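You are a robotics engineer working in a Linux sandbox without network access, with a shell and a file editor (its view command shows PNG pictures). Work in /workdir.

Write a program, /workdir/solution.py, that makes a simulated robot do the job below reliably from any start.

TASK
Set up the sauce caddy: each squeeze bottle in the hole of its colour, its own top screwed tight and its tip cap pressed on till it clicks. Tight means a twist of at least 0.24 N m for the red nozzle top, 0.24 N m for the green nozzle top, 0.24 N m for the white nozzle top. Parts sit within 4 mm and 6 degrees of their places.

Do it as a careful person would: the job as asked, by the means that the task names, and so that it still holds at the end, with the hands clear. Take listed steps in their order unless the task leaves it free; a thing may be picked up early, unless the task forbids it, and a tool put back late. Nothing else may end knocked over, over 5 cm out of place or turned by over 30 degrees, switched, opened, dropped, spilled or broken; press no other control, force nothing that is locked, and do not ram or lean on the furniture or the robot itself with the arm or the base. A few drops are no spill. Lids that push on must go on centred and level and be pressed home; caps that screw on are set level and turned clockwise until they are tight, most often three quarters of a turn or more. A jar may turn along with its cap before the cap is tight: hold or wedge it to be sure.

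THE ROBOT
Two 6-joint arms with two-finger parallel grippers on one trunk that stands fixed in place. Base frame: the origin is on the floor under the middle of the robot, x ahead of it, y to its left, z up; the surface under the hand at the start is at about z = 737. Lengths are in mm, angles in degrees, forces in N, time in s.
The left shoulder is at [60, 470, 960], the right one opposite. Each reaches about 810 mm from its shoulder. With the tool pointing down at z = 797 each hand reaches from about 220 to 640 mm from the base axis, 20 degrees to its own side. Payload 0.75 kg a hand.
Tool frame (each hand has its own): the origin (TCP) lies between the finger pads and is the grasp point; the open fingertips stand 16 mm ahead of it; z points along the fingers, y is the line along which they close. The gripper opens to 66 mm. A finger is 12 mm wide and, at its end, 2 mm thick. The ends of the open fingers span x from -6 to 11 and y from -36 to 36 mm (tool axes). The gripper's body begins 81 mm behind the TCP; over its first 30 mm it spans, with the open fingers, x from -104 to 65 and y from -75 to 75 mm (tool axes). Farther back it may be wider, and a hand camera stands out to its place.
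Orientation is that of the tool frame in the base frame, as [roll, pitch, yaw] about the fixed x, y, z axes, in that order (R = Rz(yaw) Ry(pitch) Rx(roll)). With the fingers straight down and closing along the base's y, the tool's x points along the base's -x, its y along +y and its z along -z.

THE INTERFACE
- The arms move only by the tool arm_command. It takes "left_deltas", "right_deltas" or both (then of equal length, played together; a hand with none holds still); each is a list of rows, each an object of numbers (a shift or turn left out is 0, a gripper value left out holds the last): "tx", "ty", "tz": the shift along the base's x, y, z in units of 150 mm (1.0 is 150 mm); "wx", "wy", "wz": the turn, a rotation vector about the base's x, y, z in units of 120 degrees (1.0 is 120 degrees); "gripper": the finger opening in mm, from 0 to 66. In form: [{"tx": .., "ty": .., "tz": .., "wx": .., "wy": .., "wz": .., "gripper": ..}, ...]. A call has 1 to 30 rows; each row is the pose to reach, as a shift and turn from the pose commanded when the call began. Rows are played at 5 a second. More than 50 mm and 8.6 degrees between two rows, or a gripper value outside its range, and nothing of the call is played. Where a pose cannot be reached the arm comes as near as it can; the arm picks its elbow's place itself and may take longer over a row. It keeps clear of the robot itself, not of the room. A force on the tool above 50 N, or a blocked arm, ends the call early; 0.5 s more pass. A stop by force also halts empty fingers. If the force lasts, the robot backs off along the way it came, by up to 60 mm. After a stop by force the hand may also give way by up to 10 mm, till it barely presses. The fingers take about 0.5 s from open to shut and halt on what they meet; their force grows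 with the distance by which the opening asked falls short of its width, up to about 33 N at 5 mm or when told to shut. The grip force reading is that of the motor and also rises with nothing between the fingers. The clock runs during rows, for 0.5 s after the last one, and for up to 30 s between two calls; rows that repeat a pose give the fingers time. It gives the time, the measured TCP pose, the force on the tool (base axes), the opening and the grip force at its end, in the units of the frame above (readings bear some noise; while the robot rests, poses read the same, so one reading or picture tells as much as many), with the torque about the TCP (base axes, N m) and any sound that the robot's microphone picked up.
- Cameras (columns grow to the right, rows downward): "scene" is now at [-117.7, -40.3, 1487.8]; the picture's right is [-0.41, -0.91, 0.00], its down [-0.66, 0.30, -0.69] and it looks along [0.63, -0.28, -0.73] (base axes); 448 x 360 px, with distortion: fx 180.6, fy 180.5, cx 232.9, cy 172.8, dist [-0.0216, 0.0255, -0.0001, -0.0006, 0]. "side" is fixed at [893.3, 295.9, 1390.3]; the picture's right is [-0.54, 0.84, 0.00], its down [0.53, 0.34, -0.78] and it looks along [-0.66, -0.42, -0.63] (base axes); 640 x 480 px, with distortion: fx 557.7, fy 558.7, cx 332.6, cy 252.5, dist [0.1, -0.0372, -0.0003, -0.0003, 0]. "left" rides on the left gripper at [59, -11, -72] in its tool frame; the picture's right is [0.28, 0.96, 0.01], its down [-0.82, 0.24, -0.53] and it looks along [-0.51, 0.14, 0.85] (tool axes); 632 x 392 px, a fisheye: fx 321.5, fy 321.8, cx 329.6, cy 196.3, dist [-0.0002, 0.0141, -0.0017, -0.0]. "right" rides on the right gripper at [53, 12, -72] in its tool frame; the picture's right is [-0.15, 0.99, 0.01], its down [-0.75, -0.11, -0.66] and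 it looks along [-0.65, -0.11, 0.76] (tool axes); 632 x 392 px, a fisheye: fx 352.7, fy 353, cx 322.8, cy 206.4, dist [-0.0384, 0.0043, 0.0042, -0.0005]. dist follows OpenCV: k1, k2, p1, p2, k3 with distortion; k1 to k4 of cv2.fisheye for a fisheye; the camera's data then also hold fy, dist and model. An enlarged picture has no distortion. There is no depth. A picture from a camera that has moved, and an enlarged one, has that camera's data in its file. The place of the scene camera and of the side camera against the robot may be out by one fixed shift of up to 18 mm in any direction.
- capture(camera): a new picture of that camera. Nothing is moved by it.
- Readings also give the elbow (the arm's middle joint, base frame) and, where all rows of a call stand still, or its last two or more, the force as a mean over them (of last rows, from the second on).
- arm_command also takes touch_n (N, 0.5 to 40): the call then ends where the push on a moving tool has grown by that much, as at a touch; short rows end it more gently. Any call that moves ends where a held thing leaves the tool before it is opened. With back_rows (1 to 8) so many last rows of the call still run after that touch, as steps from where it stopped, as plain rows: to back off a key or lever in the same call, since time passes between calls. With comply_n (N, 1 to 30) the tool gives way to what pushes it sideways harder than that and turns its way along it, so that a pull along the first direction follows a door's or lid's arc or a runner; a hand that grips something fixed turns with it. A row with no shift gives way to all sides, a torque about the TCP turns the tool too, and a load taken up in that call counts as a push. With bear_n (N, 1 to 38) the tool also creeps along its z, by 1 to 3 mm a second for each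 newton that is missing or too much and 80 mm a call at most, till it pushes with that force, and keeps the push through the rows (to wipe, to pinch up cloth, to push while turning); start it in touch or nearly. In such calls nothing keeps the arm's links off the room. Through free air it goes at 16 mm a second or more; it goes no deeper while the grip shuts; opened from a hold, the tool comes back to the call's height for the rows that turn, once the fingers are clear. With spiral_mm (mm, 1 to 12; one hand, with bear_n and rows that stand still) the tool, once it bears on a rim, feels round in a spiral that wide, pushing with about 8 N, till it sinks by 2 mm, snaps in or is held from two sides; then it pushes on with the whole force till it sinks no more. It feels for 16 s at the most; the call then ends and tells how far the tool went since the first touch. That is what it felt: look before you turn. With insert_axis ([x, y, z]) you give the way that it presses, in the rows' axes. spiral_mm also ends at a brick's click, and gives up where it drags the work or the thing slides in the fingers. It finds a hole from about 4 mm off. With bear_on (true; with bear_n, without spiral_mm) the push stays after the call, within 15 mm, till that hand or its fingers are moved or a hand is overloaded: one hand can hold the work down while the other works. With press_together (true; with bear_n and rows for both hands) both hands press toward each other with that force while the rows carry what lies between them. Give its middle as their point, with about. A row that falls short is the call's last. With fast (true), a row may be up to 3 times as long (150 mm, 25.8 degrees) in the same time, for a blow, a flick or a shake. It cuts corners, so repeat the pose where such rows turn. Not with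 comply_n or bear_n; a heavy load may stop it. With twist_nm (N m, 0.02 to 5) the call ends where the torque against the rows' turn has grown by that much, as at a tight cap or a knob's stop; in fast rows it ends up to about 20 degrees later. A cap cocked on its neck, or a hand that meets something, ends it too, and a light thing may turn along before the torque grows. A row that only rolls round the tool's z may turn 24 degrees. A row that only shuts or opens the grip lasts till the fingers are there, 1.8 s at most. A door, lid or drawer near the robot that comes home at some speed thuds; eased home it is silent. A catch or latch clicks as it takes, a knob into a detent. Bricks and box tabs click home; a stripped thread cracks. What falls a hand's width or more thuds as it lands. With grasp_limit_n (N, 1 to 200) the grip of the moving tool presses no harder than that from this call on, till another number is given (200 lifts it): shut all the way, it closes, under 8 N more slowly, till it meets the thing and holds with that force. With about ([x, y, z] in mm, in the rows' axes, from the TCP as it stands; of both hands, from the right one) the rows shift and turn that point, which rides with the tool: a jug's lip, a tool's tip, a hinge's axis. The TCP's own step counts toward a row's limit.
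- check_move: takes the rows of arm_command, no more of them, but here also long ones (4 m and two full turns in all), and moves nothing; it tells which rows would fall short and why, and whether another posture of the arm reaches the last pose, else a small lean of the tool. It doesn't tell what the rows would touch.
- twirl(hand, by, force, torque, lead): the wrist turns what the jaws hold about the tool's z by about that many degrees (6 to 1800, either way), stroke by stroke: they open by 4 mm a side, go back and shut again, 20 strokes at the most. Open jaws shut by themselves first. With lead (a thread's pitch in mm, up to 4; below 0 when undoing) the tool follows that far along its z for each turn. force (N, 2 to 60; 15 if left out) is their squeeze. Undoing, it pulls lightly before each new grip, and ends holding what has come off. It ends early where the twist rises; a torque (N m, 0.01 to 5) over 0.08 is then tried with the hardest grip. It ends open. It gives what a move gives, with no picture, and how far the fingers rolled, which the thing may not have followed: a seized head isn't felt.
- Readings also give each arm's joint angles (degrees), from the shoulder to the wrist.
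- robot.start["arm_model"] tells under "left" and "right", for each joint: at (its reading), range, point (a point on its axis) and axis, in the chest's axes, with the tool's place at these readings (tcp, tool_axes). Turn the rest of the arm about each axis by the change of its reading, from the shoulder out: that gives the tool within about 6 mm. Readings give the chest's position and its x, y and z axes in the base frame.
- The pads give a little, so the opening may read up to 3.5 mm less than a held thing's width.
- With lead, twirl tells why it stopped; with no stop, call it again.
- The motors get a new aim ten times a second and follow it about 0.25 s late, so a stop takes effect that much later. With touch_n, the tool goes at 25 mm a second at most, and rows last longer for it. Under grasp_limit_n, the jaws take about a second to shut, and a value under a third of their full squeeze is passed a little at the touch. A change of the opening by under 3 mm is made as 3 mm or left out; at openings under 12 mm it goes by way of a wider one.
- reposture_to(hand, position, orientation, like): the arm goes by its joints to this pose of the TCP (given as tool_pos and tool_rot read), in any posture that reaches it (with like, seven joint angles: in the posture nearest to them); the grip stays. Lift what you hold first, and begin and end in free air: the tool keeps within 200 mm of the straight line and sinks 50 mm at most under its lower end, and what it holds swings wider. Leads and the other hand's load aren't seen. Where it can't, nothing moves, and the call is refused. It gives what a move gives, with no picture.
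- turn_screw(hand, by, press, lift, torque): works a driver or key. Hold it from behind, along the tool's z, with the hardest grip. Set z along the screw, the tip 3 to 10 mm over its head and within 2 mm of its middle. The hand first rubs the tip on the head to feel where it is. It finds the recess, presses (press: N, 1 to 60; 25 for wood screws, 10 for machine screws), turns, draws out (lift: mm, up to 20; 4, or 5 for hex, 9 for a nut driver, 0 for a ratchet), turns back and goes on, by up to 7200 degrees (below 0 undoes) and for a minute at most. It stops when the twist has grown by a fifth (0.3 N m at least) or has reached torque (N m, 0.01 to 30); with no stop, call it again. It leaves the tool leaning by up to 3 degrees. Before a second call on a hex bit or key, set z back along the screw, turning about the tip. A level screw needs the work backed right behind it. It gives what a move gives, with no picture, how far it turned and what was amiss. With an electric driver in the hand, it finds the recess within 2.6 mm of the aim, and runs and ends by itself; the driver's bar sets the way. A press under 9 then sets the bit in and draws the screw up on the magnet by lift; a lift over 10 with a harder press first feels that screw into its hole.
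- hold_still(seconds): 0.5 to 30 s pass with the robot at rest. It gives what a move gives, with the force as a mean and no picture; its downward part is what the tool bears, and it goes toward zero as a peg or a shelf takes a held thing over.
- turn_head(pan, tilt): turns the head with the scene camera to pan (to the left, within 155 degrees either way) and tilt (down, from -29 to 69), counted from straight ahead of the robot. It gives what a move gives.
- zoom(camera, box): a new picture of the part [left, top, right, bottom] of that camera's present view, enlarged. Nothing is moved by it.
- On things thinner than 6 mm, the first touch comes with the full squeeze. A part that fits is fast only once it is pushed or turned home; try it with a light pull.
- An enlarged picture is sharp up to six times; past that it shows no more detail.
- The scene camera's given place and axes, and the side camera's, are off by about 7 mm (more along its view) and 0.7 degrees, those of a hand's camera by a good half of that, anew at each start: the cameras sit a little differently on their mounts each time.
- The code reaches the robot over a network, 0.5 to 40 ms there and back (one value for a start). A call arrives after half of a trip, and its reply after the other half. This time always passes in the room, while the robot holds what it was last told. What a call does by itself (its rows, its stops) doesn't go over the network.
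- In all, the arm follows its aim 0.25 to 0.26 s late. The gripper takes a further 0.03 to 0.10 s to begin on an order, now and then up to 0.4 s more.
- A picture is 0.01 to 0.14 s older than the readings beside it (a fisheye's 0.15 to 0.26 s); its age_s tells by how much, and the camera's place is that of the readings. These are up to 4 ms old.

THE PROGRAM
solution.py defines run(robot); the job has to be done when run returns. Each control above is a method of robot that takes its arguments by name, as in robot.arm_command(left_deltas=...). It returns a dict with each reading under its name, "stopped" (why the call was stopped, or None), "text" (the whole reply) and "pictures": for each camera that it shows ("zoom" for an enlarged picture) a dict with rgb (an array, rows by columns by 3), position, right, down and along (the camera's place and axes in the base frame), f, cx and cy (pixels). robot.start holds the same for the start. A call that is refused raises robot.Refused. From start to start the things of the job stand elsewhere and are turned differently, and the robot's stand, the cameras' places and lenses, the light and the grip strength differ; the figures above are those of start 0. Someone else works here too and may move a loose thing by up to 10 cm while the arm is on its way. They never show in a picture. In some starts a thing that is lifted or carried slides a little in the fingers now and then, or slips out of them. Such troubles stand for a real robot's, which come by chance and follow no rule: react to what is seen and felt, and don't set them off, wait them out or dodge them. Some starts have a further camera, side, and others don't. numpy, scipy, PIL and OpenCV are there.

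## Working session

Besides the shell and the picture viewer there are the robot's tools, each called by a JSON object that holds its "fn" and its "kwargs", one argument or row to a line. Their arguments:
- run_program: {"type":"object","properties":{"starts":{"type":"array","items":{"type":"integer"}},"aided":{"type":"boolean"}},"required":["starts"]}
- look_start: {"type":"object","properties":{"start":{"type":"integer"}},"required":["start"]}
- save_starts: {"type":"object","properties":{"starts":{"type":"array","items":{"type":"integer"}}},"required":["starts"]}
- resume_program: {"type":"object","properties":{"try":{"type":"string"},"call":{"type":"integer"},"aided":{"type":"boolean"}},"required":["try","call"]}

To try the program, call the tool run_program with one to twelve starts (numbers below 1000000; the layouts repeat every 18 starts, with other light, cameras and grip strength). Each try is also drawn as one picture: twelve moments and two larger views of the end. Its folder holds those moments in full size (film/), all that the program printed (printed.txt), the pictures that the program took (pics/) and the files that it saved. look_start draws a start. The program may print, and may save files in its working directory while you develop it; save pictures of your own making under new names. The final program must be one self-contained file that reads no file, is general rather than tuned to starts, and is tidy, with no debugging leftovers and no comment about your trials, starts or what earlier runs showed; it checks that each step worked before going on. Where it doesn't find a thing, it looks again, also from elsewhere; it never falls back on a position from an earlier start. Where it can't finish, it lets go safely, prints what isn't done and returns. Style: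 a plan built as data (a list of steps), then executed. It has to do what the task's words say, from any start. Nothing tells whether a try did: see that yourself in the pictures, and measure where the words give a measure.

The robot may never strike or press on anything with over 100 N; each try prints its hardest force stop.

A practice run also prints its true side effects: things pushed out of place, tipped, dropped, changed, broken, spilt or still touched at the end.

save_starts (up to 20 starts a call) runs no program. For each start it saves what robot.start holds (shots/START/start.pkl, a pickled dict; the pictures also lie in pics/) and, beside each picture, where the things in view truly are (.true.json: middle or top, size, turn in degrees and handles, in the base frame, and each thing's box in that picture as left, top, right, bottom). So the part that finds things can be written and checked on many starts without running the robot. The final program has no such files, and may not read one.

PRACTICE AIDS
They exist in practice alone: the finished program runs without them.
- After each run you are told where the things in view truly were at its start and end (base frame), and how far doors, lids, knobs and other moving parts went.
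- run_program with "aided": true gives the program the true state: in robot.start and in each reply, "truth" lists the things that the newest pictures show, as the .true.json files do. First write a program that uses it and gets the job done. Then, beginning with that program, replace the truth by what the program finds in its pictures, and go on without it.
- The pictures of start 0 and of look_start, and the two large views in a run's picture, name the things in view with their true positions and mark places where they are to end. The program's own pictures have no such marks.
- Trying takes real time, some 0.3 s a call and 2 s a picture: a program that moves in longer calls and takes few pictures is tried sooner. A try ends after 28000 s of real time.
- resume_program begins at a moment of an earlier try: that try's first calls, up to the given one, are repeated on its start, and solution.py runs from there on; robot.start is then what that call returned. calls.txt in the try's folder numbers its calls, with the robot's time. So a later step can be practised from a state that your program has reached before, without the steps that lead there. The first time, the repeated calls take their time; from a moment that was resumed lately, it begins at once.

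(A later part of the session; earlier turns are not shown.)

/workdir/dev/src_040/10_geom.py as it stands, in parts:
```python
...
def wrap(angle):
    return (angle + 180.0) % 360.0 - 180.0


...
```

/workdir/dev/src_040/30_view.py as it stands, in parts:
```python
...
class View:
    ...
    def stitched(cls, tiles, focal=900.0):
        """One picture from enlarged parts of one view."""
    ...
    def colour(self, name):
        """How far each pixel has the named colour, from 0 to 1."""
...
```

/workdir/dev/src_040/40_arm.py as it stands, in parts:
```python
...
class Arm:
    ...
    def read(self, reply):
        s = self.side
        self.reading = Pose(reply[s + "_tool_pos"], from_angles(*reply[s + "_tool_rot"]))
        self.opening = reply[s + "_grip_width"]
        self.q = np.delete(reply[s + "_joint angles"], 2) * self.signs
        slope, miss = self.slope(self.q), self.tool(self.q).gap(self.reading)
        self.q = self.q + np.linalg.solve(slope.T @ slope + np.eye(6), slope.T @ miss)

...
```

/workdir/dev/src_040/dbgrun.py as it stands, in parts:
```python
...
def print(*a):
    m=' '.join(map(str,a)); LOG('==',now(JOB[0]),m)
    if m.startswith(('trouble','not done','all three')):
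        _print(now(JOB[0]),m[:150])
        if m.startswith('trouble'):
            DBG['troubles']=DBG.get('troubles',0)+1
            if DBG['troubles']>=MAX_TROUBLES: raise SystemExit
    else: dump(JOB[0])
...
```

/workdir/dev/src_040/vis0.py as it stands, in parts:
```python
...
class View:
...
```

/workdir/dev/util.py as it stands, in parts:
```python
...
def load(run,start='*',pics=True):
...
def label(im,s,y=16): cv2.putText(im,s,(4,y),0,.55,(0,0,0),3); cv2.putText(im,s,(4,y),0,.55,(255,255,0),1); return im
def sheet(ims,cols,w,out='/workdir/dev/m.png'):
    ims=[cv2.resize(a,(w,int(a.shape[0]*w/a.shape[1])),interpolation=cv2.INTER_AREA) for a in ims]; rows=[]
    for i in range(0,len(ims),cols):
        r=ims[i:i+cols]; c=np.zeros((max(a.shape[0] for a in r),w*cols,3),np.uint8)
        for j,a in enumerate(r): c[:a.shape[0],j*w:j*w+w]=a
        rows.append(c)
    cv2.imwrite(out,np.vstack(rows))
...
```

{"fn": "run_program", "kwargs": {
  "starts": [54,55,56,57,58,59,60,61,62,63,64,65]
}}

```text
start 54: the program ran to its end; ended at 1608 s after 1152 calls; force stops 0; side effects: none; picture: runs/040_start54/film.png
truly, at the start (base frame, mm): wooden sauce caddy middle [468.0, -115.0, 780.0], turned -99.0 degrees; red squeeze bottle middle [530.0, 109.0, 813.0], turned -104.0 degrees; green squeeze bottle middle [370.0, 162.0, 813.0], turned -96.0 degrees; white squeeze bottle middle [612.0, 82.0, 813.0], turned 138.0 degrees; red nozzle top middle [350.0, -72.0, 770.0], turned -143.0 degrees; red tip cap middle [408.0, -294.0, 754.0], turned 54.0 degrees; green nozzle top middle [391.0, -493.0, 770.0], turned -129.0 degrees; green tip cap middle [321.0, -468.0, 754.0], turned 103.0 degrees; white nozzle top middle [266.0, -218.0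, 770.0], turned 95.0 degrees; white tip cap middle [297.0, -342.0, 754.0], turned 141.0 degrees; sauce caddy leaflet middle [680.0, -240.0, 869.0], turned -104.0 degrees; yellow drying board middle [415.0, -99.0, 742.0], turned -104.0 degrees
truly, at the end (base frame, mm): wooden sauce caddy middle [467.0, -115.0, 780.0], turned -99.0 degrees; red squeeze bottle middle [490.0, -37.0, 821.0], turned -102.0 degrees; green squeeze bottle middle [478.0, -115.0, 821.0], turned -102.0 degrees; white squeeze bottle middle [464.0, -198.0, 821.0], turned 115.0 degrees; red nozzle top middle [490.0, -37.0, 897.0], turned 86.0 degrees; red tip cap middle [490.0, -37.0, 919.0], turned -26.0 degrees; green nozzle top middle [478.0, -115.0, 897.0], turned 97.0 degrees; green tip cap middle [478.0, -115.0, 919.0], turned -141.0 degrees; white nozzle top middle [464.0, -198.0, 897.0], turned -80.0 degrees; white tip cap middle [464.0, -198.0, 919.0], turned -113.0 degrees
learn how the arms truly stand
prepare the green top and cap
stand the green bottle at a work place
hold the green bottle
trouble: the green bottle can't be held where it stands
stand the green bottle at a work place
hold the green bottle
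set the green top on
screw the green top tight
set the green cap on
press the green cap home
put the green bottle into its hole
prepare the red top and cap
stand the red bottle at a work place
hold the red bottle
set the red top on
screw the red top tight
set the red cap on
press the red cap home
put the red bottle into its hole
prepare the white top and cap
stand the white bottle at a work place
hold the white bottle
set the white top on
screw the white top tight
set the white cap on
press the white cap home
put the white bottle into its hole
clear the hands and look the work over
all three bottles stand in the caddy, closed and capped

start 55: the program ran to its end; ended at 1578 s after 1169 calls; force stops 0; side effects: none; picture: runs/040_start55/film.png
truly, at the start (base frame, mm): wooden sauce caddy middle [532.0, 32.0, 780.0], turned -107.0 degrees; red squeeze bottle middle [445.0, 402.0, 813.0], turned -144.0 degrees; green squeeze bottle middle [620.0, 261.0, 813.0], turned -2.0 degrees; white squeeze bottle middle [370.0, 118.0, 813.0], turned 8.0 degrees; red nozzle top middle [316.0, -344.0, 771.0], turned -127.0 degrees; red tip cap middle [444.0, -285.0, 754.0], turned 25.0 degrees; green nozzle top middle [378.0, -3.0, 771.0], turned -90.0 degrees; green tip cap middle [343.0, -176.0, 754.0], turned 169.0 degrees; white nozzle top middle [625.0, -206.0, 766.0], turned -131.0 degrees; white tip cap middle [505.0, -247.0, 754.0], turned -25.0 degrees; yellow drying board middle [467.0, 31.0, 742.0], turned -93.0 degrees
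truly, at the end (base frame, mm): wooden sauce caddy middle [531.0, 32.0, 780.0], turned -106.0 degrees; red squeeze bottle middle [564.0, 108.0, 821.0], turned -154.0 degrees; green squeeze bottle middle [541.0, 27.0, 821.0], turned -11.0 degrees; white squeeze bottle middle [518.0, -49.0, 821.0], turned 51.0 degrees; red nozzle top middle [564.0, 108.0, 898.0], turned 68.0 degrees; red tip cap middle [564.0, 108.0, 920.0], turned -37.0 degrees; green nozzle top middle [541.0, 27.0, 898.0], turned 121.0 degrees; green tip cap middle [541.0, 27.0, 920.0], turned -70.0 degrees; white nozzle top middle [518.0, -49.0, 898.0], turned 91.0 degrees; white tip cap middle [518.0, -49.0, 920.0], turned -55.0 degrees
learn how the arms truly stand
prepare the green top and cap
stand the green bottle at a work place
hold the green bottle
set the green top on
screw the green top tight
set the green cap on
trouble: the green cap is not where it should be
prepare the green top and cap
stand the green bottle at a work place
hold the green bottle
set the green cap on
press the green cap home
put the green bottle into its hole
prepare the red top and cap
stand the red bottle at a work place
hold the red bottle
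set the red top on
screw the red top tight
set the red cap on
press the red cap home
put the red bottle into its hole
prepare the white top and cap
stand the white bottle at a work place
hold the white bottle
set the white top on
screw the white top tight
set the white cap on
press the white cap home
put the white bottle into its hole
clear the hands and look the work over
all three bottles stand in the caddy, closed and capped

start 56: the program ran to its end; ended at 1554 s after 1115 calls; force stops 0; side effects: none; picture: runs/040_start56/film.png
truly, at the start (base frame, mm): wooden sauce caddy middle [522.0, 67.0, 792.0], turned -75.0 degrees; red squeeze bottle middle [306.0, 217.0, 825.0], turned -26.0 degrees; green squeeze bottle middle [317.0, 90.0, 825.0], turned -19.0 degrees; white squeeze bottle middle [512.0, 408.0, 825.0], turned 81.0 degrees; red nozzle top middle [360.0, -93.0, 782.0], turned 86.0 degrees; red tip cap middle [370.0, -283.0, 766.0], turned -129.0 degrees; green nozzle top middle [355.0, -16.0, 782.0], turned 112.0 degrees; green tip cap middle [550.0, -124.0, 766.0], turned 104.0 degrees; white nozzle top middle [567.0, -294.0, 782.0], turned 47.0 degrees; white tip cap middle [578.0, -162.0, 766.0], turned 96.0 degrees; yellow drying board middle [447.0, 93.0, 754.0], turned -87.0 degrees; sauce caddy leaflet middle [775.0, 71.0, 882.0], turned -87.0 degrees
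truly, at the end (base frame, mm): wooden sauce caddy middle [522.0, 68.0, 792.0], turned -75.0 degrees; red squeeze bottle middle [512.0, 149.0, 833.0], turned 76.0 degrees; green squeeze bottle middle [532.0, 69.0, 833.0], turned 36.0 degrees; white squeeze bottle middle [553.0, -7.0, 833.0], turned -1.0 degrees; red nozzle top middle [512.0, 149.0, 910.0], turned -73.0 degrees; red tip cap middle [512.0, 149.0, 932.0], turned -123.0 degrees; green nozzle top middle [532.0, 69.0, 910.0], turned -44.0 degrees; green tip cap middle [532.0, 69.0, 932.0], turned -170.0 degrees; white nozzle top middle [553.0, -7.0, 910.0], turned -116.0 degrees; white tip cap middle [553.0, -7.0, 932.0], turned -47.0 degrees
learn how the arms truly stand
find the white parts
prepare the green top and cap
stand the green bottle at a work place
hold the green bottle
set the green top on
screw the green top tight
set the green cap on
press the green cap home
put the green bottle into its hole
prepare the red top and cap
stand the red bottle at a work place
hold the red bottle
set the red top on
screw the red top tight
set the red cap on
press the red cap home
put the red bottle into its hole
prepare the white top and cap
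stand the white bottle at a work place
hold the white bottle
set the white top on
screw the white top tight
hold the white bottle
set the white cap on
press the white cap home
put the white bottle into its hole
clear the hands and look the work over
all three bottles stand in the caddy, closed and capped

start 57: the program ran to its end; ended at 1598 s after 1178 calls; force stops 0; side effects: none; picture: runs/040_start57/film.png
truly, at the start (base frame, mm): wooden sauce caddy middle [563.0, -18.0, 780.0], turned -90.0 degrees; red squeeze bottle middle [365.0, 23.0, 813.0], turned -132.0 degrees; green squeeze bottle middle [382.0, 321.0, 813.0], turned -135.0 degrees; white squeeze bottle middle [390.0, 134.0, 813.0], turned 5.0 degrees; red nozzle top middle [593.0, -295.0, 770.0], turned -13.0 degrees; red tip cap middle [583.0, -428.0, 754.0], turned 102.0 degrees; green nozzle top middle [387.0, -88.0, 770.0], turned 163.0 degrees; green tip cap middle [488.0, -280.0, 754.0], turned 121.0 degrees; white nozzle top middle [418.0, -221.0, 770.0], turned 10.0 degrees; white tip cap middle [360.0, -380.0, 754.0], turned 137.0 degrees; yellow drying board middle [491.0, -42.0, 742.0], turned -90.0 degrees
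truly, at the end (base frame, mm): wooden sauce caddy middle [560.0, -16.0, 780.0], turned -90.0 degrees; red squeeze bottle middle [571.0, 64.0, 821.0], turned -100.0 degrees; green squeeze bottle middle [572.0, -16.0, 821.0], turned -159.0 degrees; white squeeze bottle middle [572.0, -98.0, 821.0], turned -8.0 degrees; red nozzle top middle [571.0, 64.0, 897.0], turned -156.0 degrees; red tip cap middle [571.0, 64.0, 919.0], turned -137.0 degrees; green nozzle top middle [572.0, -16.0, 897.0], turned 0.0 degrees; green tip cap middle [572.0, -16.0, 919.0], turned -93.0 degrees; white nozzle top middle [572.0, -98.0, 897.0], turned -131.0 degrees; white tip cap middle [572.0, -98.0, 919.0], turned -117.0 degrees
learn how the arms truly stand
prepare the green top and cap
stand the green bottle at a work place
hold the green bottle
set the green top on
screw the green top tight
set the green cap on
press the green cap home
put the green bottle into its hole
prepare the red top and cap
stand the red bottle at a work place
hold the red bottle
set the red top on
screw the red top tight
set the red cap on
press the red cap home
put the red bottle into its hole
prepare the white top and cap
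stand the white bottle at a work place
hold the white bottle
set the white top on
screw the white top tight
set the white cap on
press the white cap home
put the white bottle into its hole
clear the hands and look the work over
all three bottles stand in the caddy, closed and capped

start 58: the program ran to its end; ended at 1655 s after 1154 calls; force stops 0; side effects: none; picture: runs/040_start58/film.png
truly, at the start (base frame, mm): wooden sauce caddy middle [453.0, 301.0, 776.0], turned -72.0 degrees; red squeeze bottle middle [318.0, 264.0, 809.0], turned 78.0 degrees; green squeeze bottle middle [238.0, 263.0, 809.0], turned -121.0 degrees; white squeeze bottle middle [307.0, 153.0, 809.0], turned -131.0 degrees; red nozzle top middle [301.0, 22.0, 767.0], turned 93.0 degrees; red tip cap middle [606.0, -274.0, 750.0], turned -74.0 degrees; green nozzle top middle [385.0, -238.0, 767.0], turned -41.0 degrees; green tip cap middle [344.0, -218.0, 750.0], turned 87.0 degrees; white nozzle top middle [577.0, -127.0, 767.0], turned -153.0 degrees; white tip cap middle [305.0, -90.0, 750.0], turned -92.0 degrees; yellow drying board middle [418.0, 55.0, 738.0], turned -80.0 degrees
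truly, at the end (base frame, mm): wooden sauce caddy middle [450.0, 302.0, 776.0], turned -72.0 degrees; red squeeze bottle middle [435.0, 381.0, 817.0], turned 63.0 degrees; green squeeze bottle middle [459.0, 306.0, 817.0], turned -36.0 degrees; white squeeze bottle middle [484.0, 226.0, 817.0], turned 9.0 degrees; red nozzle top middle [435.0, 381.0, 894.0], turned -79.0 degrees; red tip cap middle [435.0, 381.0, 916.0], turned 13.0 degrees; green nozzle top middle [459.0, 306.0, 894.0], turned -116.0 degrees; green tip cap middle [459.0, 306.0, 916.0], turned 34.0 degrees; white nozzle top middle [484.0, 226.0, 894.0], turned 141.0 degrees; white tip cap middle [484.0, 226.0, 916.0], turned -30.0 degrees
truly, parts that move: brown carton back bottom flap turns from 90 (shut) to 0 (open) degrees: 0 at the start, 0 to 0 on the way, 0 at the end
learn how the arms truly stand
find the green parts
prepare the green top and cap
stand the green bottle at a work place
hold the green bottle
set the green top on
screw the green top tight
set the green cap on
press the green cap home
put the green bottle into its hole
prepare the red top and cap
stand the red bottle at a work place
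hold the red bottle
set the red top on
screw the red top tight
set the red cap on
press the red cap home
put the red bottle into its hole
prepare the white top and cap
stand the white bottle at a work place
hold the white bottle
set the white top on
screw the white top tight
set the white cap on
press the white cap home
put the white bottle into its hole
clear the hands and look the work over
all three bottles stand in the caddy, closed and capped

start 59: the program ran to its end; ended at 1650 s after 1187 calls; force stops 0; side effects: none; picture: runs/040_start59/film.png
truly, at the start (base frame, mm): wooden sauce caddy middle [537.0, 62.0, 782.0], turned -58.0 degrees; red squeeze bottle middle [509.0, 282.0, 815.0], turned 155.0 degrees; green squeeze bottle middle [312.0, 218.0, 815.0], turned -120.0 degrees; white squeeze bottle middle [368.0, 137.0, 815.0], turned 25.0 degrees; red nozzle top middle [420.0, -151.0, 772.0], turned 1.0 degrees; red tip cap middle [358.0, -44.0, 756.0], turned 168.0 degrees; green nozzle top middle [508.0, -261.0, 772.0], turned -116.0 degrees; green tip cap middle [687.0, -239.0, 756.0], turned -105.0 degrees; white nozzle top middle [407.0, 46.0, 772.0], turned -170.0 degrees; white tip cap middle [672.0, -204.0, 756.0], turned -139.0 degrees; yellow drying board middle [486.0, 52.0, 744.0], turned -77.0 degrees
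truly, at the end (base frame, mm): wooden sauce caddy middle [537.0, 61.0, 782.0], turned -59.0 degrees; red squeeze bottle middle [505.0, 136.0, 823.0], turned 106.0 degrees; green squeeze bottle middle [547.0, 65.0, 823.0], turned -6.0 degrees; white squeeze bottle middle [589.0, -3.0, 823.0], turned 36.0 degrees; red nozzle top middle [505.0, 136.0, 900.0], turned -147.0 degrees; red tip cap middle [505.0, 136.0, 922.0], turned -119.0 degrees; green nozzle top middle [547.0, 65.0, 900.0], turned 89.0 degrees; green tip cap middle [547.0, 65.0, 922.0], turned 112.0 degrees; white nozzle top middle [589.0, -3.0, 900.0], turned -109.0 degrees; white tip cap middle [589.0, -3.0, 922.0], turned -166.0 degrees
learn how the arms truly stand
find the white parts
prepare the green top and cap
trouble: the green cap is not where it should be
prepare the green top and cap
stand the green bottle at a work place
hold the green bottle
set the green top on
screw the green top tight
set the green cap on
press the green cap home
put the green bottle into its hole
prepare the red top and cap
stand the red bottle at a work place
hold the red bottle
set the red top on
screw the red top tight
set the red cap on
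press the red cap home
put the red bottle into its hole
prepare the white top and cap
stand the white bottle at a work place
hold the white bottle
set the white top on
screw the white top tight
set the white cap on
press the white cap home
put the white bottle into its hole
clear the hands and look the work over
all three bottles stand in the caddy, closed and capped

start 60: the program ran to its end; ended at 1531 s after 1110 calls; force stops 0; side effects: none; picture: runs/040_start60/film.png
truly, at the start (base frame, mm): wooden sauce caddy middle [485.0, 50.0, 784.0], turned -70.0 degrees; red squeeze bottle middle [299.0, 123.0, 817.0], turned 175.0 degrees; green squeeze bottle middle [342.0, -80.0, 817.0], turned -143.0 degrees; white squeeze bottle middle [274.0, 412.0, 817.0], turned 65.0 degrees; red nozzle top middle [479.0, -282.0, 774.0], turned -71.0 degrees; red tip cap middle [629.0, -244.0, 758.0], turned 51.0 degrees; green nozzle top middle [432.0, -89.0, 774.0], turned 12.0 degrees; green tip cap middle [349.0, -172.0, 758.0], turned -15.0 degrees; white nozzle top middle [592.0, -132.0, 774.0], turned 101.0 degrees; white tip cap middle [426.0, -216.0, 758.0], turned -129.0 degrees; yellow drying board middle [416.0, 52.0, 746.0], turned -75.0 degrees; sauce caddy leaflet middle [701.0, 201.0, 873.0], turned -87.0 degrees
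truly, at the end (base frame, mm): wooden sauce caddy middle [483.0, 52.0, 784.0], turned -70.0 degrees; red squeeze bottle middle [466.0, 132.0, 825.0], turned 140.0 degrees; green squeeze bottle middle [494.0, 55.0, 825.0], turned -129.0 degrees; white squeeze bottle middle [521.0, -21.0, 825.0], turned 65.0 degrees; red nozzle top middle [466.0, 132.0, 901.0], turned 167.0 degrees; red tip cap middle [466.0, 132.0, 923.0], turned 7.0 degrees; green nozzle top middle [494.0, 55.0, 901.0], turned -124.0 degrees; green tip cap middle [494.0, 55.0, 923.0], turned -19.0 degrees; white nozzle top middle [521.0, -21.0, 901.0], turned -58.0 degrees; white tip cap middle [521.0, -21.0, 923.0], turned -159.0 degrees
learn how the arms truly stand
find the green parts
prepare the green top and cap
stand the green bottle at a work place
hold the green bottle
set the green top on
screw the green top tight
set the green cap on
press the green cap home
put the green bottle into its hole
prepare the red top and cap
stand the red bottle at a work place
hold the red bottle
set the red top on
screw the red top tight
set the red cap on
press the red cap home
put the red bottle into its hole
prepare the white top and cap
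stand the white bottle at a work place
hold the white bottle
set the white top on
screw the white top tight
set the white cap on
press the white cap home
put the white bottle into its hole
clear the hands and look the work over
all three bottles stand in the caddy, closed and capped

start 61: the program ran to its end; ended at 1618 s after 1147 calls; force stops 0; side effects: none; picture: runs/040_start61/film.png
truly, at the start (base frame, mm): wooden sauce caddy middle [497.0, 44.0, 782.0], turned -80.0 degrees; red squeeze bottle middle [363.0, 416.0, 815.0], turned -75.0 degrees; green squeeze bottle middle [333.0, 12.0, 815.0], turned -134.0 degrees; white squeeze bottle middle [520.0, 305.0, 815.0], turned -142.0 degrees; red nozzle top middle [365.0, -299.0, 773.0], turned -152.0 degrees; red tip cap middle [491.0, -291.0, 756.0], turned 58.0 degrees; green nozzle top middle [316.0, -155.0, 773.0], turned 159.0 degrees; green tip cap middle [347.0, -238.0, 756.0], turned 55.0 degrees; white nozzle top middle [292.0, 110.0, 773.0], turned -7.0 degrees; white tip cap middle [544.0, -191.0, 756.0], turned 102.0 degrees; yellow drying board middle [422.0, 47.0, 744.0], turned -86.0 degrees
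truly, at the end (base frame, mm): wooden sauce caddy middle [497.0, 44.0, 782.0], turned -80.0 degrees; red squeeze bottle middle [493.0, 125.0, 823.0], turned -9.0 degrees; green squeeze bottle middle [506.0, 45.0, 823.0], turned -114.0 degrees; white squeeze bottle middle [523.0, -35.0, 823.0], turned 145.0 degrees; red nozzle top middle [493.0, 125.0, 900.0], turned 85.0 degrees; red tip cap middle [493.0, 125.0, 922.0], turned -27.0 degrees; green nozzle top middle [506.0, 45.0, 900.0], turned 14.0 degrees; green tip cap middle [506.0, 45.0, 922.0], turned -48.0 degrees; white nozzle top middle [523.0, -35.0, 900.0], turned 142.0 degrees; white tip cap middle [523.0, -35.0, 922.0], turned -49.0 degrees
learn how the arms truly stand
prepare the green top and cap
stand the green bottle at a work place
hold the green bottle
set the green top on
screw the green top tight
set the green cap on
press the green cap home
put the green bottle into its hole
prepare the red top and cap
stand the red bottle at a work place
hold the red bottle
set the red top on
screw the red top tight
set the red cap on
press the red cap home
put the red bottle into its hole
prepare the white top and cap
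stand the white bottle at a work place
trouble: the white top is not where it should be
prepare the white top and cap
stand the white bottle at a work place
hold the white bottle
set the white top on
screw the white top tight
set the white cap on
press the white cap home
put the white bottle into its hole
clear the hands and look the work over
all three bottles stand in the caddy, closed and capped

start 62: the program ran to its end; ended at 1541 s after 1082 calls; force stops 0; side effects: none; picture: runs/040_start62/film.png
truly, at the start (base frame, mm): wooden sauce caddy middle [501.0, 45.0, 783.0], turned -94.0 degrees; red squeeze bottle middle [321.0, 226.0, 816.0], turned 90.0 degrees; green squeeze bottle middle [387.0, 314.0, 816.0], turned -123.0 degrees; white squeeze bottle middle [353.0, 392.0, 816.0], turned -141.0 degrees; red nozzle top middle [306.0, -30.0, 773.0], turned -25.0 degrees; red tip cap middle [525.0, -140.0, 757.0], turned -144.0 degrees; green nozzle top middle [463.0, -195.0, 773.0], turned 0.0 degrees; green tip cap middle [540.0, -203.0, 757.0], turned 164.0 degrees; white nozzle top middle [292.0, 84.0, 773.0], turned 124.0 degrees; white tip cap middle [492.0, -287.0, 757.0], turned 106.0 degrees; yellow drying board middle [412.0, 69.0, 745.0], turned -89.0 degrees
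truly, at the end (base frame, mm): wooden sauce caddy middle [497.0, 45.0, 783.0], turned -95.0 degrees; red squeeze bottle middle [515.0, 125.0, 824.0], turned -153.0 degrees; green squeeze bottle middle [508.0, 43.0, 824.0], turned 1.0 degrees; white squeeze bottle middle [502.0, -37.0, 824.0], turned -88.0 degrees; red nozzle top middle [515.0, 125.0, 900.0], turned 169.0 degrees; red tip cap middle [515.0, 125.0, 922.0], turned -79.0 degrees; green nozzle top middle [508.0, 43.0, 900.0], turned -131.0 degrees; green tip cap middle [508.0, 43.0, 922.0], turned -22.0 degrees; white nozzle top middle [502.0, -37.0, 900.0], turned -46.0 degrees; white tip cap middle [502.0, -37.0, 922.0], turned -124.0 degrees
learn how the arms truly stand
prepare the green top and cap
stand the green bottle at a work place
hold the green bottle
set the green top on
screw the green top tight
set the green cap on
press the green cap home
put the green bottle into its hole
prepare the red top and cap
stand the red bottle at a work place
hold the red bottle
set the red top on
screw the red top tight
set the red cap on
press the red cap home
put the red bottle into its hole
prepare the white top and cap
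stand the white bottle at a work place
hold the white bottle
set the white top on
screw the white top tight
set the white cap on
press the white cap home
put the white bottle into its hole
clear the hands and look the work over
all three bottles stand in the caddy, closed and capped

start 63: the program ran to its end; ended at 1557 s after 1054 calls; force stops 0; side effects: none; picture: runs/040_start63/film.png
truly, at the start (base frame, mm): wooden sauce caddy middle [505.0, 67.0, 778.0], turned 91.0 degrees; red squeeze bottle middle [471.0, 459.0, 811.0], turned -159.0 degrees; green squeeze bottle middle [576.0, 328.0, 811.0], turned -51.0 degrees; white squeeze bottle middle [384.0, 181.0, 811.0], turned 55.0 degrees; red nozzle top middle [327.0, -104.0, 768.0], turned -77.0 degrees; red tip cap middle [362.0, 23.0, 752.0], turned -18.0 degrees; green nozzle top middle [407.0, -301.0, 768.0], turned 77.0 degrees; green tip cap middle [339.0, -264.0, 752.0], turned -102.0 degrees; white nozzle top middle [375.0, 65.0, 768.0], turned 8.0 degrees; white tip cap middle [547.0, -262.0, 752.0], turned -73.0 degrees; yellow drying board middle [450.0, 102.0, 740.0], turned -89.0 degrees; sauce caddy leaflet middle [744.0, 178.0, 867.0], turned -94.0 degrees
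truly, at the end (base frame, mm): wooden sauce caddy middle [506.0, 64.0, 778.0], turned 92.0 degrees; red squeeze bottle middle [500.0, -18.0, 819.0], turned 124.0 degrees; green squeeze bottle middle [497.0, 63.0, 819.0], turned -105.0 degrees; white squeeze bottle middle [494.0, 145.0, 819.0], turned -14.0 degrees; red nozzle top middle [500.0, -18.0, 895.0], turned 85.0 degrees; red tip cap middle [500.0, -18.0, 917.0], turned -4.0 degrees; green nozzle top middle [497.0, 63.0, 895.0], turned -63.0 degrees; green tip cap middle [497.0, 63.0, 917.0], turned -133.0 degrees; white nozzle top middle [494.0, 145.0, 895.0], turned 154.0 degrees; white tip cap middle [494.0, 145.0, 917.0], turned 17.0 degrees
learn how the arms truly stand
prepare the green top and cap
stand the green bottle at a work place
hold the green bottle
set the green top on
screw the green top tight
set the green cap on
press the green cap home
put the green bottle into its hole
prepare the red top and cap
stand the red bottle at a work place
hold the red bottle
set the red top on
screw the red top tight
set the red cap on
press the red cap home
put the red bottle into its hole
prepare the white top and cap
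stand the white bottle at a work place
hold the white bottle
set the white top on
screw the white top tight
set the white cap on
press the white cap home
put the white bottle into its hole
clear the hands and look the work over
all three bottles stand in the caddy, closed and capped

start 64: the program ran to its end; ended at 1633 s after 1214 calls; force stops 0; side effects: none; picture: runs/040_start64/film.png
truly, at the start (base frame, mm): wooden sauce caddy middle [545.0, -32.0, 781.0], turned -91.0 degrees; red squeeze bottle middle [576.0, 307.0, 814.0], turned -24.0 degrees; green squeeze bottle middle [534.0, 193.0, 814.0], turned -145.0 degrees; white squeeze bottle middle [385.0, 124.0, 814.0], turned -20.0 degrees; red nozzle top middle [304.0, -307.0, 771.0], turned -36.0 degrees; red tip cap middle [505.0, -436.0, 755.0], turned -83.0 degrees; green nozzle top middle [546.0, -281.0, 771.0], turned 18.0 degrees; green tip cap middle [406.0, -312.0, 755.0], turned -121.0 degrees; white nozzle top middle [357.0, -52.0, 771.0], turned -111.0 degrees; white tip cap middle [369.0, -115.0, 755.0], turned -145.0 degrees; yellow drying board middle [480.0, -31.0, 743.0], turned -100.0 degrees
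truly, at the end (base frame, mm): wooden sauce caddy middle [545.0, -31.0, 781.0], turned -91.0 degrees; red squeeze bottle middle [558.0, 50.0, 822.0], turned -102.0 degrees; green squeeze bottle middle [556.0, -32.0, 822.0], turned 155.0 degrees; white squeeze bottle middle [554.0, -112.0, 822.0], turned -24.0 degrees; red nozzle top middle [558.0, 50.0, 898.0], turned -164.0 degrees; red tip cap middle [558.0, 50.0, 920.0], turned 7.0 degrees; green nozzle top middle [556.0, -32.0, 898.0], turned -119.0 degrees; green tip cap middle [556.0, -32.0, 920.0], turned -99.0 degrees; white nozzle top middle [554.0, -112.0, 898.0], turned 47.0 degrees; white tip cap middle [554.0, -112.0, 920.0], turned -131.0 degrees
learn how the arms truly stand
prepare the green top and cap
stand the green bottle at a work place
hold the green bottle
set the green top on
screw the green top tight
set the green cap on
press the green cap home
put the green bottle into its hole
prepare the red top and cap
stand the red bottle at a work place
hold the red bottle
set the red top on
screw the red top tight
set the red cap on
press the red cap home
put the red bottle into its hole
prepare the white top and cap
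stand the white bottle at a work place
hold the white bottle
set the white top on
screw the white top tight
hold the white bottle
set the white cap on
press the white cap home
put the white bottle into its hole
clear the hands and look the work over
all three bottles stand in the caddy, closed and capped

start 65: the program ran to its end; ended at 1676 s after 1192 calls; force stops 0; side effects: none; picture: runs/040_start65/film.png
truly, at the start (base frame, mm): wooden sauce caddy middle [562.0, -38.0, 779.0], turned -96.0 degrees; red squeeze bottle middle [374.0, 87.0, 812.0], turned 147.0 degrees; green squeeze bottle middle [406.0, 160.0, 812.0], turned 125.0 degrees; white squeeze bottle middle [477.0, 296.0, 812.0], turned 144.0 degrees; red nozzle top middle [334.0, -162.0, 770.0], turned 139.0 degrees; red tip cap middle [548.0, -398.0, 753.0], turned 22.0 degrees; green nozzle top middle [404.0, -304.0, 770.0], turned 176.0 degrees; green tip cap middle [464.0, -294.0, 753.0], turned 162.0 degrees; white nozzle top middle [373.0, -6.0, 770.0], turned -129.0 degrees; white tip cap middle [383.0, -395.0, 753.0], turned 56.0 degrees; yellow drying board middle [476.0, -43.0, 741.0], turned -95.0 degrees
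truly, at the end (base frame, mm): wooden sauce caddy middle [560.0, -39.0, 779.0], turned -96.0 degrees; red squeeze bottle middle [579.0, 40.0, 820.0], turned 176.0 degrees; green squeeze bottle middle [570.0, -39.0, 820.0], turned 140.0 degrees; white squeeze bottle middle [562.0, -121.0, 820.0], turned 123.0 degrees; red nozzle top middle [579.0, 40.0, 897.0], turned -59.0 degrees; red tip cap middle [579.0, 40.0, 919.0], turned -51.0 degrees; green nozzle top middle [570.0, -39.0, 897.0], turned -7.0 degrees; green tip cap middle [570.0, -39.0, 919.0], turned -119.0 degrees; white nozzle top middle [562.0, -121.0, 897.0], turned 35.0 degrees; white tip cap middle [562.0, -121.0, 919.0], turned -90.0 degrees
learn how the arms truly stand
find the green parts
prepare the green top and cap
stand the green bottle at a work place
hold the green bottle
set the green top on
screw the green top tight
trouble: the green top can't be turned where it is
stand the green bottle at a work place
hold the green bottle
screw the green top tight
set the green cap on
press the green cap home
put the green bottle into its hole
prepare the red top and cap
stand the red bottle at a work place
hold the red bottle
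set the red top on
screw the red top tight
set the red cap on
press the red cap home
put the red bottle into its hole
prepare the white top and cap
stand the white bottle at a work place
hold the white bottle
set the white top on
screw the white top tight
set the white cap on
press the white cap home
put the white bottle into its hole
clear the hands and look the work over
all three bottles stand in the caddy, closed and capped
```

View /workdir/runs/040_start63/film.png

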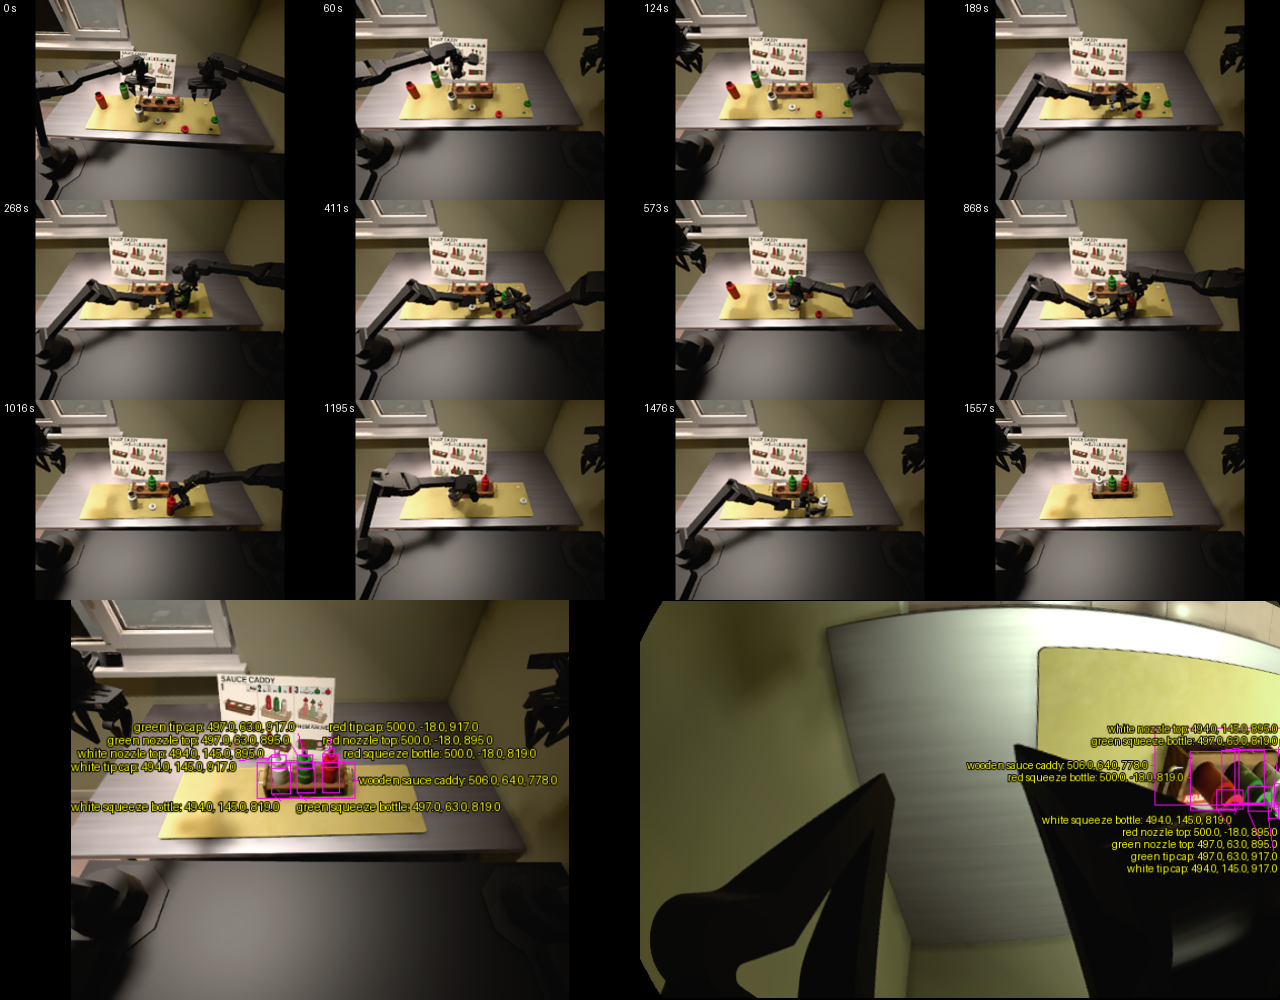

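```bash
cd /workdir; ls runs/040_start63 runs/040_start63/film; ls runs/040_start63/pics | wc -l; cat dev/t3.py; du -sh runs; df -h /workdir | tail -1
```

```text
runs/040_start63:
calls.txt
film
film.png
pics
printed.txt
solution.py

runs/040_start63/film:
00_0s.png
01_60s.png
02_124s.png
03_189s.png
04_268s.png
05_411s.png
06_573s.png
07_868s.png
08_1016s.png
09_1195s.png
10_1476s.png
11_1557s.png
698
import sys,re; exec(open('/workdir/dev/util.py').read())
for d in sorted(glob.glob(f'/workdir/runs/{int(sys.argv[1]):03d}_start{sys.argv[2] if len(sys.argv)>2 else "*"}')):
    S=d.split('start')[-1]
    try: L=load(sys.argv[1],S,False)
    except Exception as e: print(S,e); continue
    off=len(open(d+'/calls.txt').readlines())-(len(L)-1)
    marks=re.findall(r'== #(\d+) t\d+ (.*)',open(d+'/log.txt').read())
    for (a,t),(b,_) in zip(marks,marks[1:]):
        if not t.startswith('screw'): continue
        col=t.split()[2]; tot=0; out=[]; P0=None
        for i in range(int(a)+1-off,int(b)+1-off):
            n,kw,r=L[i]
            if n!='arm_command': continue
            h='left' if 'left_deltas' in kw else 'right'; o='left' if h=='right' else 'right'; s=r['state']; p=L[i-1][2]['state']
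            P0=P0 or rpose(s,o)
            dq=rq(s,h)[5]-rq(p,h)[5]
            if s[h+'_grip_width']<50 and dq>1: tot+=dq; out.append('%d:%.2f'%(tot,s[h+'_torque'][2]))
            if s[h+'_grip_width']>55 and p[h+'_grip_width']<50:
                b_=[t for t in r.get('truth') or [] if t['name']==col+' squeeze bottle']
                out.append('| w%.1f tilt %s holder %s |'%(p[h+'_grip_width'],b_ and b_[0].get('tilt'),P0.gap(rpose(s,o)).round(0).astype(int)))
        print(S,col,' '.join(out).replace('0.','.').replace('  ',' '))
11G	runs
/dev/vda        252G   13G   69G  15% /
```

```bash
cd /workdir && ls runs/040_start63/pics | tail -16; ls runs/040_start63/pics | head -30 | tr '\n' ' '; tail -12 runs/040_start63/calls.txt
```

```text
905_zoom.json
905_zoom.png
906_zoom.json
906_zoom.png
909_zoom.json
909_zoom.png
910_zoom.json
910_zoom.png
934_zoom.json
934_zoom.png
958_zoom.json
958_zoom.png
980_zoom.json
980_zoom.png
999_zoom.json
999_zoom.png
000_left.json 000_left.png 000_right.json 000_right.png 000_scene.json 000_scene.png 000_side.json 000_side.png 005_scene.json 005_scene.png 006_zoom.json 006_zoom.png 007_zoom.json 007_zoom.png 008_zoom.json 008_zoom.png 009_zoom.json 009_zoom.png 010_zoom.json 010_zoom.png 011_zoom.json 011_zoom.png 016_zoom.json 016_zoom.png 017_zoom.json 017_zoom.png 018_zoom.json 018_zoom.png 019_left.json 019_left.png 1043 1549.7 s arm_command
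1044 1551.5 s arm_command
1045 1555.0 s arm_command
1046 1555.0 s zoom
1047 1557.2 s turn_head
1048 1557.2 s capture
1049 1557.3 s zoom
1050 1557.3 s zoom
1051 1557.3 s zoom
1052 1557.3 s zoom
1053 1557.3 s zoom
1054 1557.3 s zoom
```

```bash
cd /workdir && cat > dev/ends.py <<'E'
"""ends.py RUN : crops of the last scene zooms round the caddy, one per start -> /tmp/m.png"""
import sys,glob,json,re; exec(open('/workdir/dev/util.py').read())
ims=[]
for d in sorted(glob.glob(f'/workdir/runs/{int(sys.argv[1]):03d}_start*'),key=lambda d:int(d.split('start')[-1])):
    fs=sorted(glob.glob(d+'/pics/*_zoom.png'),key=lambda f:int(os.path.basename(f).split('_')[0]))[-6:]
    tiles=[]
    for f in fs:
        j=json.load(open(f[:-3]+'json')); j['rgb']=cv2.imread(f)[...,::-1].copy(); tiles.append(View(j))
    v=View.stitched(tiles)
    g=cv2.GaussianBlur(v.colour('green'),(0,0),9)*cv2.dilate(cv2.GaussianBlur(v.colour('red'),(0,0),9),np.ones((61,161)))
    y,x=np.unravel_index(g.argmax(),g.shape); y=max(y,130); x=max(x,170)
    ims.append(label(np.ascontiguousarray(v.rgb[y-130:y+130,x-170:x+170,::-1]),d.split('/')[-1]))
sheet(ims,4,380,'/tmp/m.png')
E
python3 dev/ends.py 40
```

```text
(no output)
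```

View /tmp/m.png

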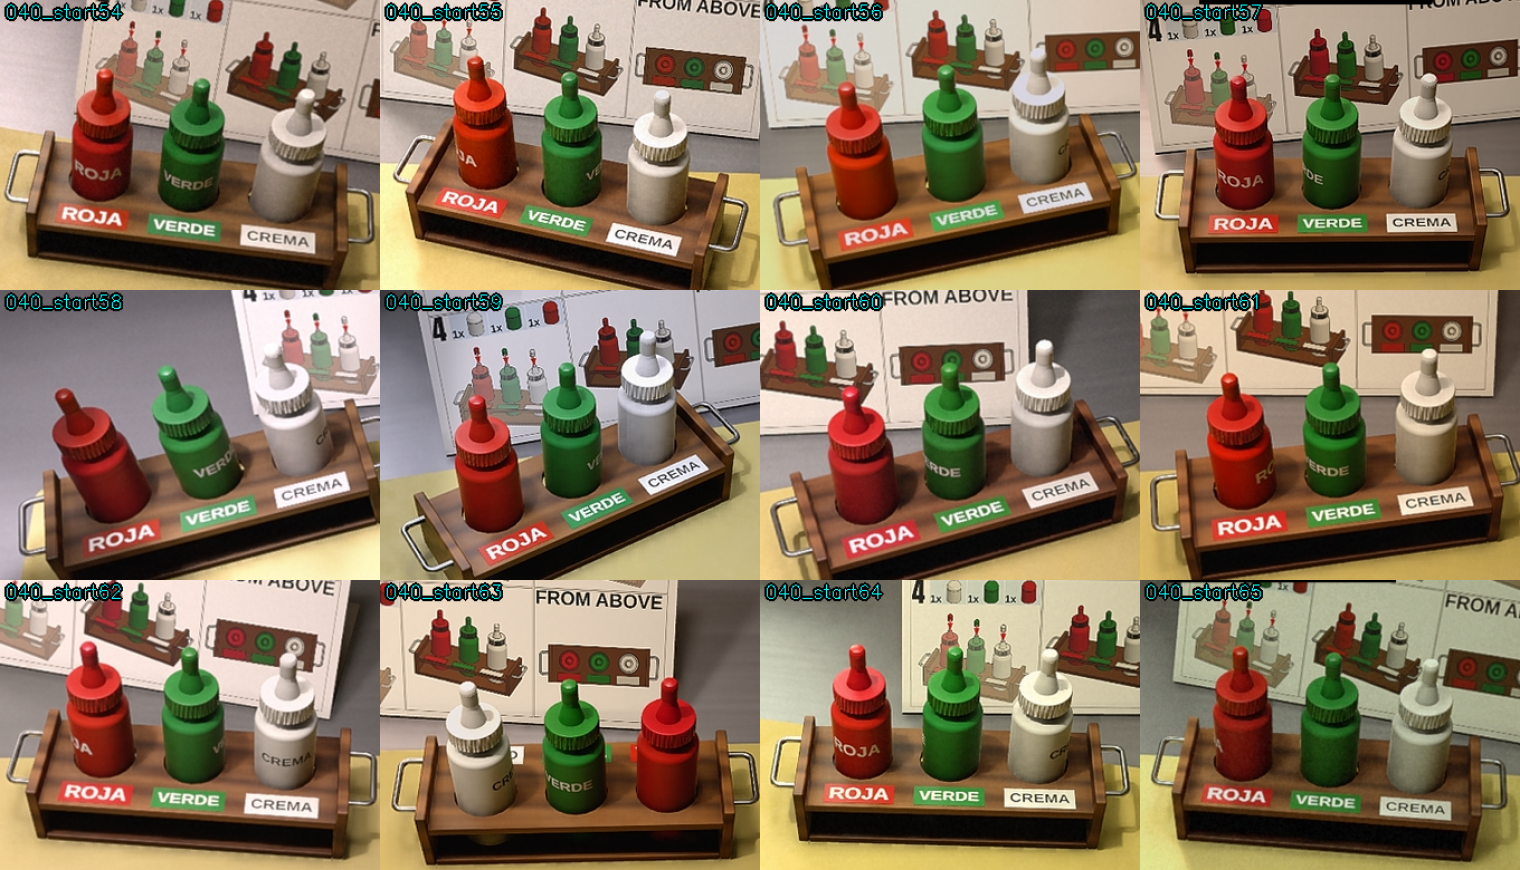

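```bash
cd /workdir && cat > dev/t16.py <<'E'
"""t16.py RUN : true turn of each top on its bottle: at the end of screwing and at the end of the try; greatest twist read"""
import sys,re; exec(open('/workdir/dev/util.py').read())
for d in sorted(glob.glob(f'/workdir/runs/{int(sys.argv[1]):03d}_start*')):
    S=d.split('start')[-1]; L=load(sys.argv[1],S,False); log=open(d+'/log.txt').read()
    marks=re.findall(r'== #(\d+) t\d+ (.*)',log); out=[]
    for (a,t),(b,_) in zip(marks,marks[1:]):
        if not t.startswith('screw') or a==b: continue
        col=t.split()[2]; seq=[]; last={}
        for i in range(len(L)):
            T={x['name']:x for x in L[i][2].get('truth') or []}; last.update(T)
            if i>=int(a) and col+' nozzle top' in T and col+' squeeze bottle' in T: seq.append((i,T[col+' nozzle top']['yaw']-T[col+' squeeze bottle']['yaw']))
        r0=seq[0][1]; after=[r for i,r in seq if i>=int(b)-1]
        f=lambda r:540+wrap(r0-r-180)
        tw=max(float(x) for n,x in re.findall(r'#(\d+) t\d+ stroke -> twist ([\d.-]+)',log) if int(a)<=int(n)<=int(b))
        out.append('%s %d %d (%.2f)'%(col[0],f(after[0]),f(after[-1]),tw))
    print(S,' | '.join(out))
E
python3 dev/t16.py 35; python3 dev/t3.py 35 36 | cut -c1-900
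```

```text
36 g 539 539 (0.94) | r 540 540 (0.66) | w 539 540 (0.62)
37 g 540 540 (0.71) | r 539 539 (0.48) | w 540 540 (0.50)
39 g 540 540 (0.73) | r 540 541 (0.73) | w 541 541 (0.59)
40 g 540 540 (0.78) | r 540 540 (0.61) | w 540 539 (0.81)
44 g 540 540 (0.68) | r 540 539 (0.57) | w 540 539 (0.62)
45 g 554 554 (0.55) | r 555 555 (0.83) | w 540 540 (0.89)
46 g 539 539 (0.56) | r 539 539 (0.66) | w 540 540 (0.52)
47 g 540 540 (0.45) | r 539 540 (0.80) | w 539 539 (0.85)
48 g 539 539 (0.50) | r 540 540 (0.50) | w 538 538 (0.49)
50 g 540 540 (0.69) | r 539 540 (0.66) | w 540 540 (0.77)
52 g 540 540 (0.55) | r 539 539 (0.75) | w 540 540 (0.70)
53 g 533 533 (0.49) | r 541 541 (0.65) | w 540 540 (0.55)
36 green 1:.02 13:.04 26:.12 30:.07 42:.06 55:.06 67:.05 79:.05 91:.10 103:.01 115:.09 127:.05 139:.11 151:.08 | w44.4 tilt 1 holder [0 0 0 0 0 0] | 153:.07 165:.02 177:.11 189:.03 201:.07 213:.07 225:.08 237:.05 249:.04 261:.07 274:.00 285:.04 298:.06 310:.04 | w43.7 tilt 2 holder [1 0 0 0 0 0] | 312:.09 324:.05 335:.05 348:.03 360:.05 372:.03 384:.07 396:.04 408:.11 420:.08 432:.04 444:.08 456:.08 468:.06 | w44.0 tilt 2 holder [-1 0 0 0 0 0] | 470:.06 481:.07 493:.07 505:.08 517:.12 522:.18 525:.21 528:.25 530:.27 532:.31 534:.29 536:.38 538:.35 539:.43 542:.42 543:.41 545:.44 | w44.0 tilt 2 holder [-1 0 0 0 0 0] |
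36 red 1:.04 13:.03 25:.09 37:.11 49:.07 61:.06 73:.06 86:.10 98:.07 110:.06 122:.07 134:.08 146:.03 158:.08 | w44.4 tilt 1 holder [-1 0 0 0 0 0] | 160:.09 172:.06 184:.04 196:.06 208:.09 220:.08 232:.04 244:.05 256:.04 268:.05 280:.04 292:.05 304:.06 316:.04 | w44.4 tilt 2 holder [-2 -1 0 0 0 0] | 318:.06 330:.06 342:.05 354:.05 366:.07 378:.03 391:.01 402:.10 414:.12 420:.06 431:.03 444:.08 456:.08 468:.05 | w44.0 tilt 2 holder [-1 0 0 0 0 0] | 470:.08 481:.03 493:.05 505:.03 517:.10 529:.30 531:.31 533:.37 534:.36 537:.29 539:.35 540:.66 | w44.0 tilt 2 holder [1 1 0 0 0 0] |
36 white 1:.02 13:.00 25:.09 38:.09 49:.16 53:.17 57:.16 61:.19 64:.13 69:.12 74:.04 86:.12 91:.13 96:.12 101:.18 104:.19 108:.06 120:.09 132:.06 144:.07 156:.03 | w44.4 tilt 1 holder [-2 -2 0 0 0 -1] | 158:.05 170:.02 182:.05 194:.04 206:.09 218:.10 230:.05 242:.07 254:.08 266:.12 271:.10 283:.08 295:.07 308:.06 | w44.0 tilt 1 holder [-2 -1 0 0 0 -1] | 309:.03 321:.04 333:.08 346:.10 358:.08 370:.02 382:.05 394:.09 406:.02 418:.07 430:.14 435:.03 447:.09 459:-.01 | w43.7 tilt 2 holder [-1 -1 1 0 0 0] | 461:.13 466:.05 477:.05 489:.06 502:.01 514:.07 525:.18 529:.27 530:.29 532:.26 534:.34 536:.33 538:.39 540:.44 542:.44 544:.44 545:.62 | w43.7 tilt 1 holder [2 0 0 0 0 0] |
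```

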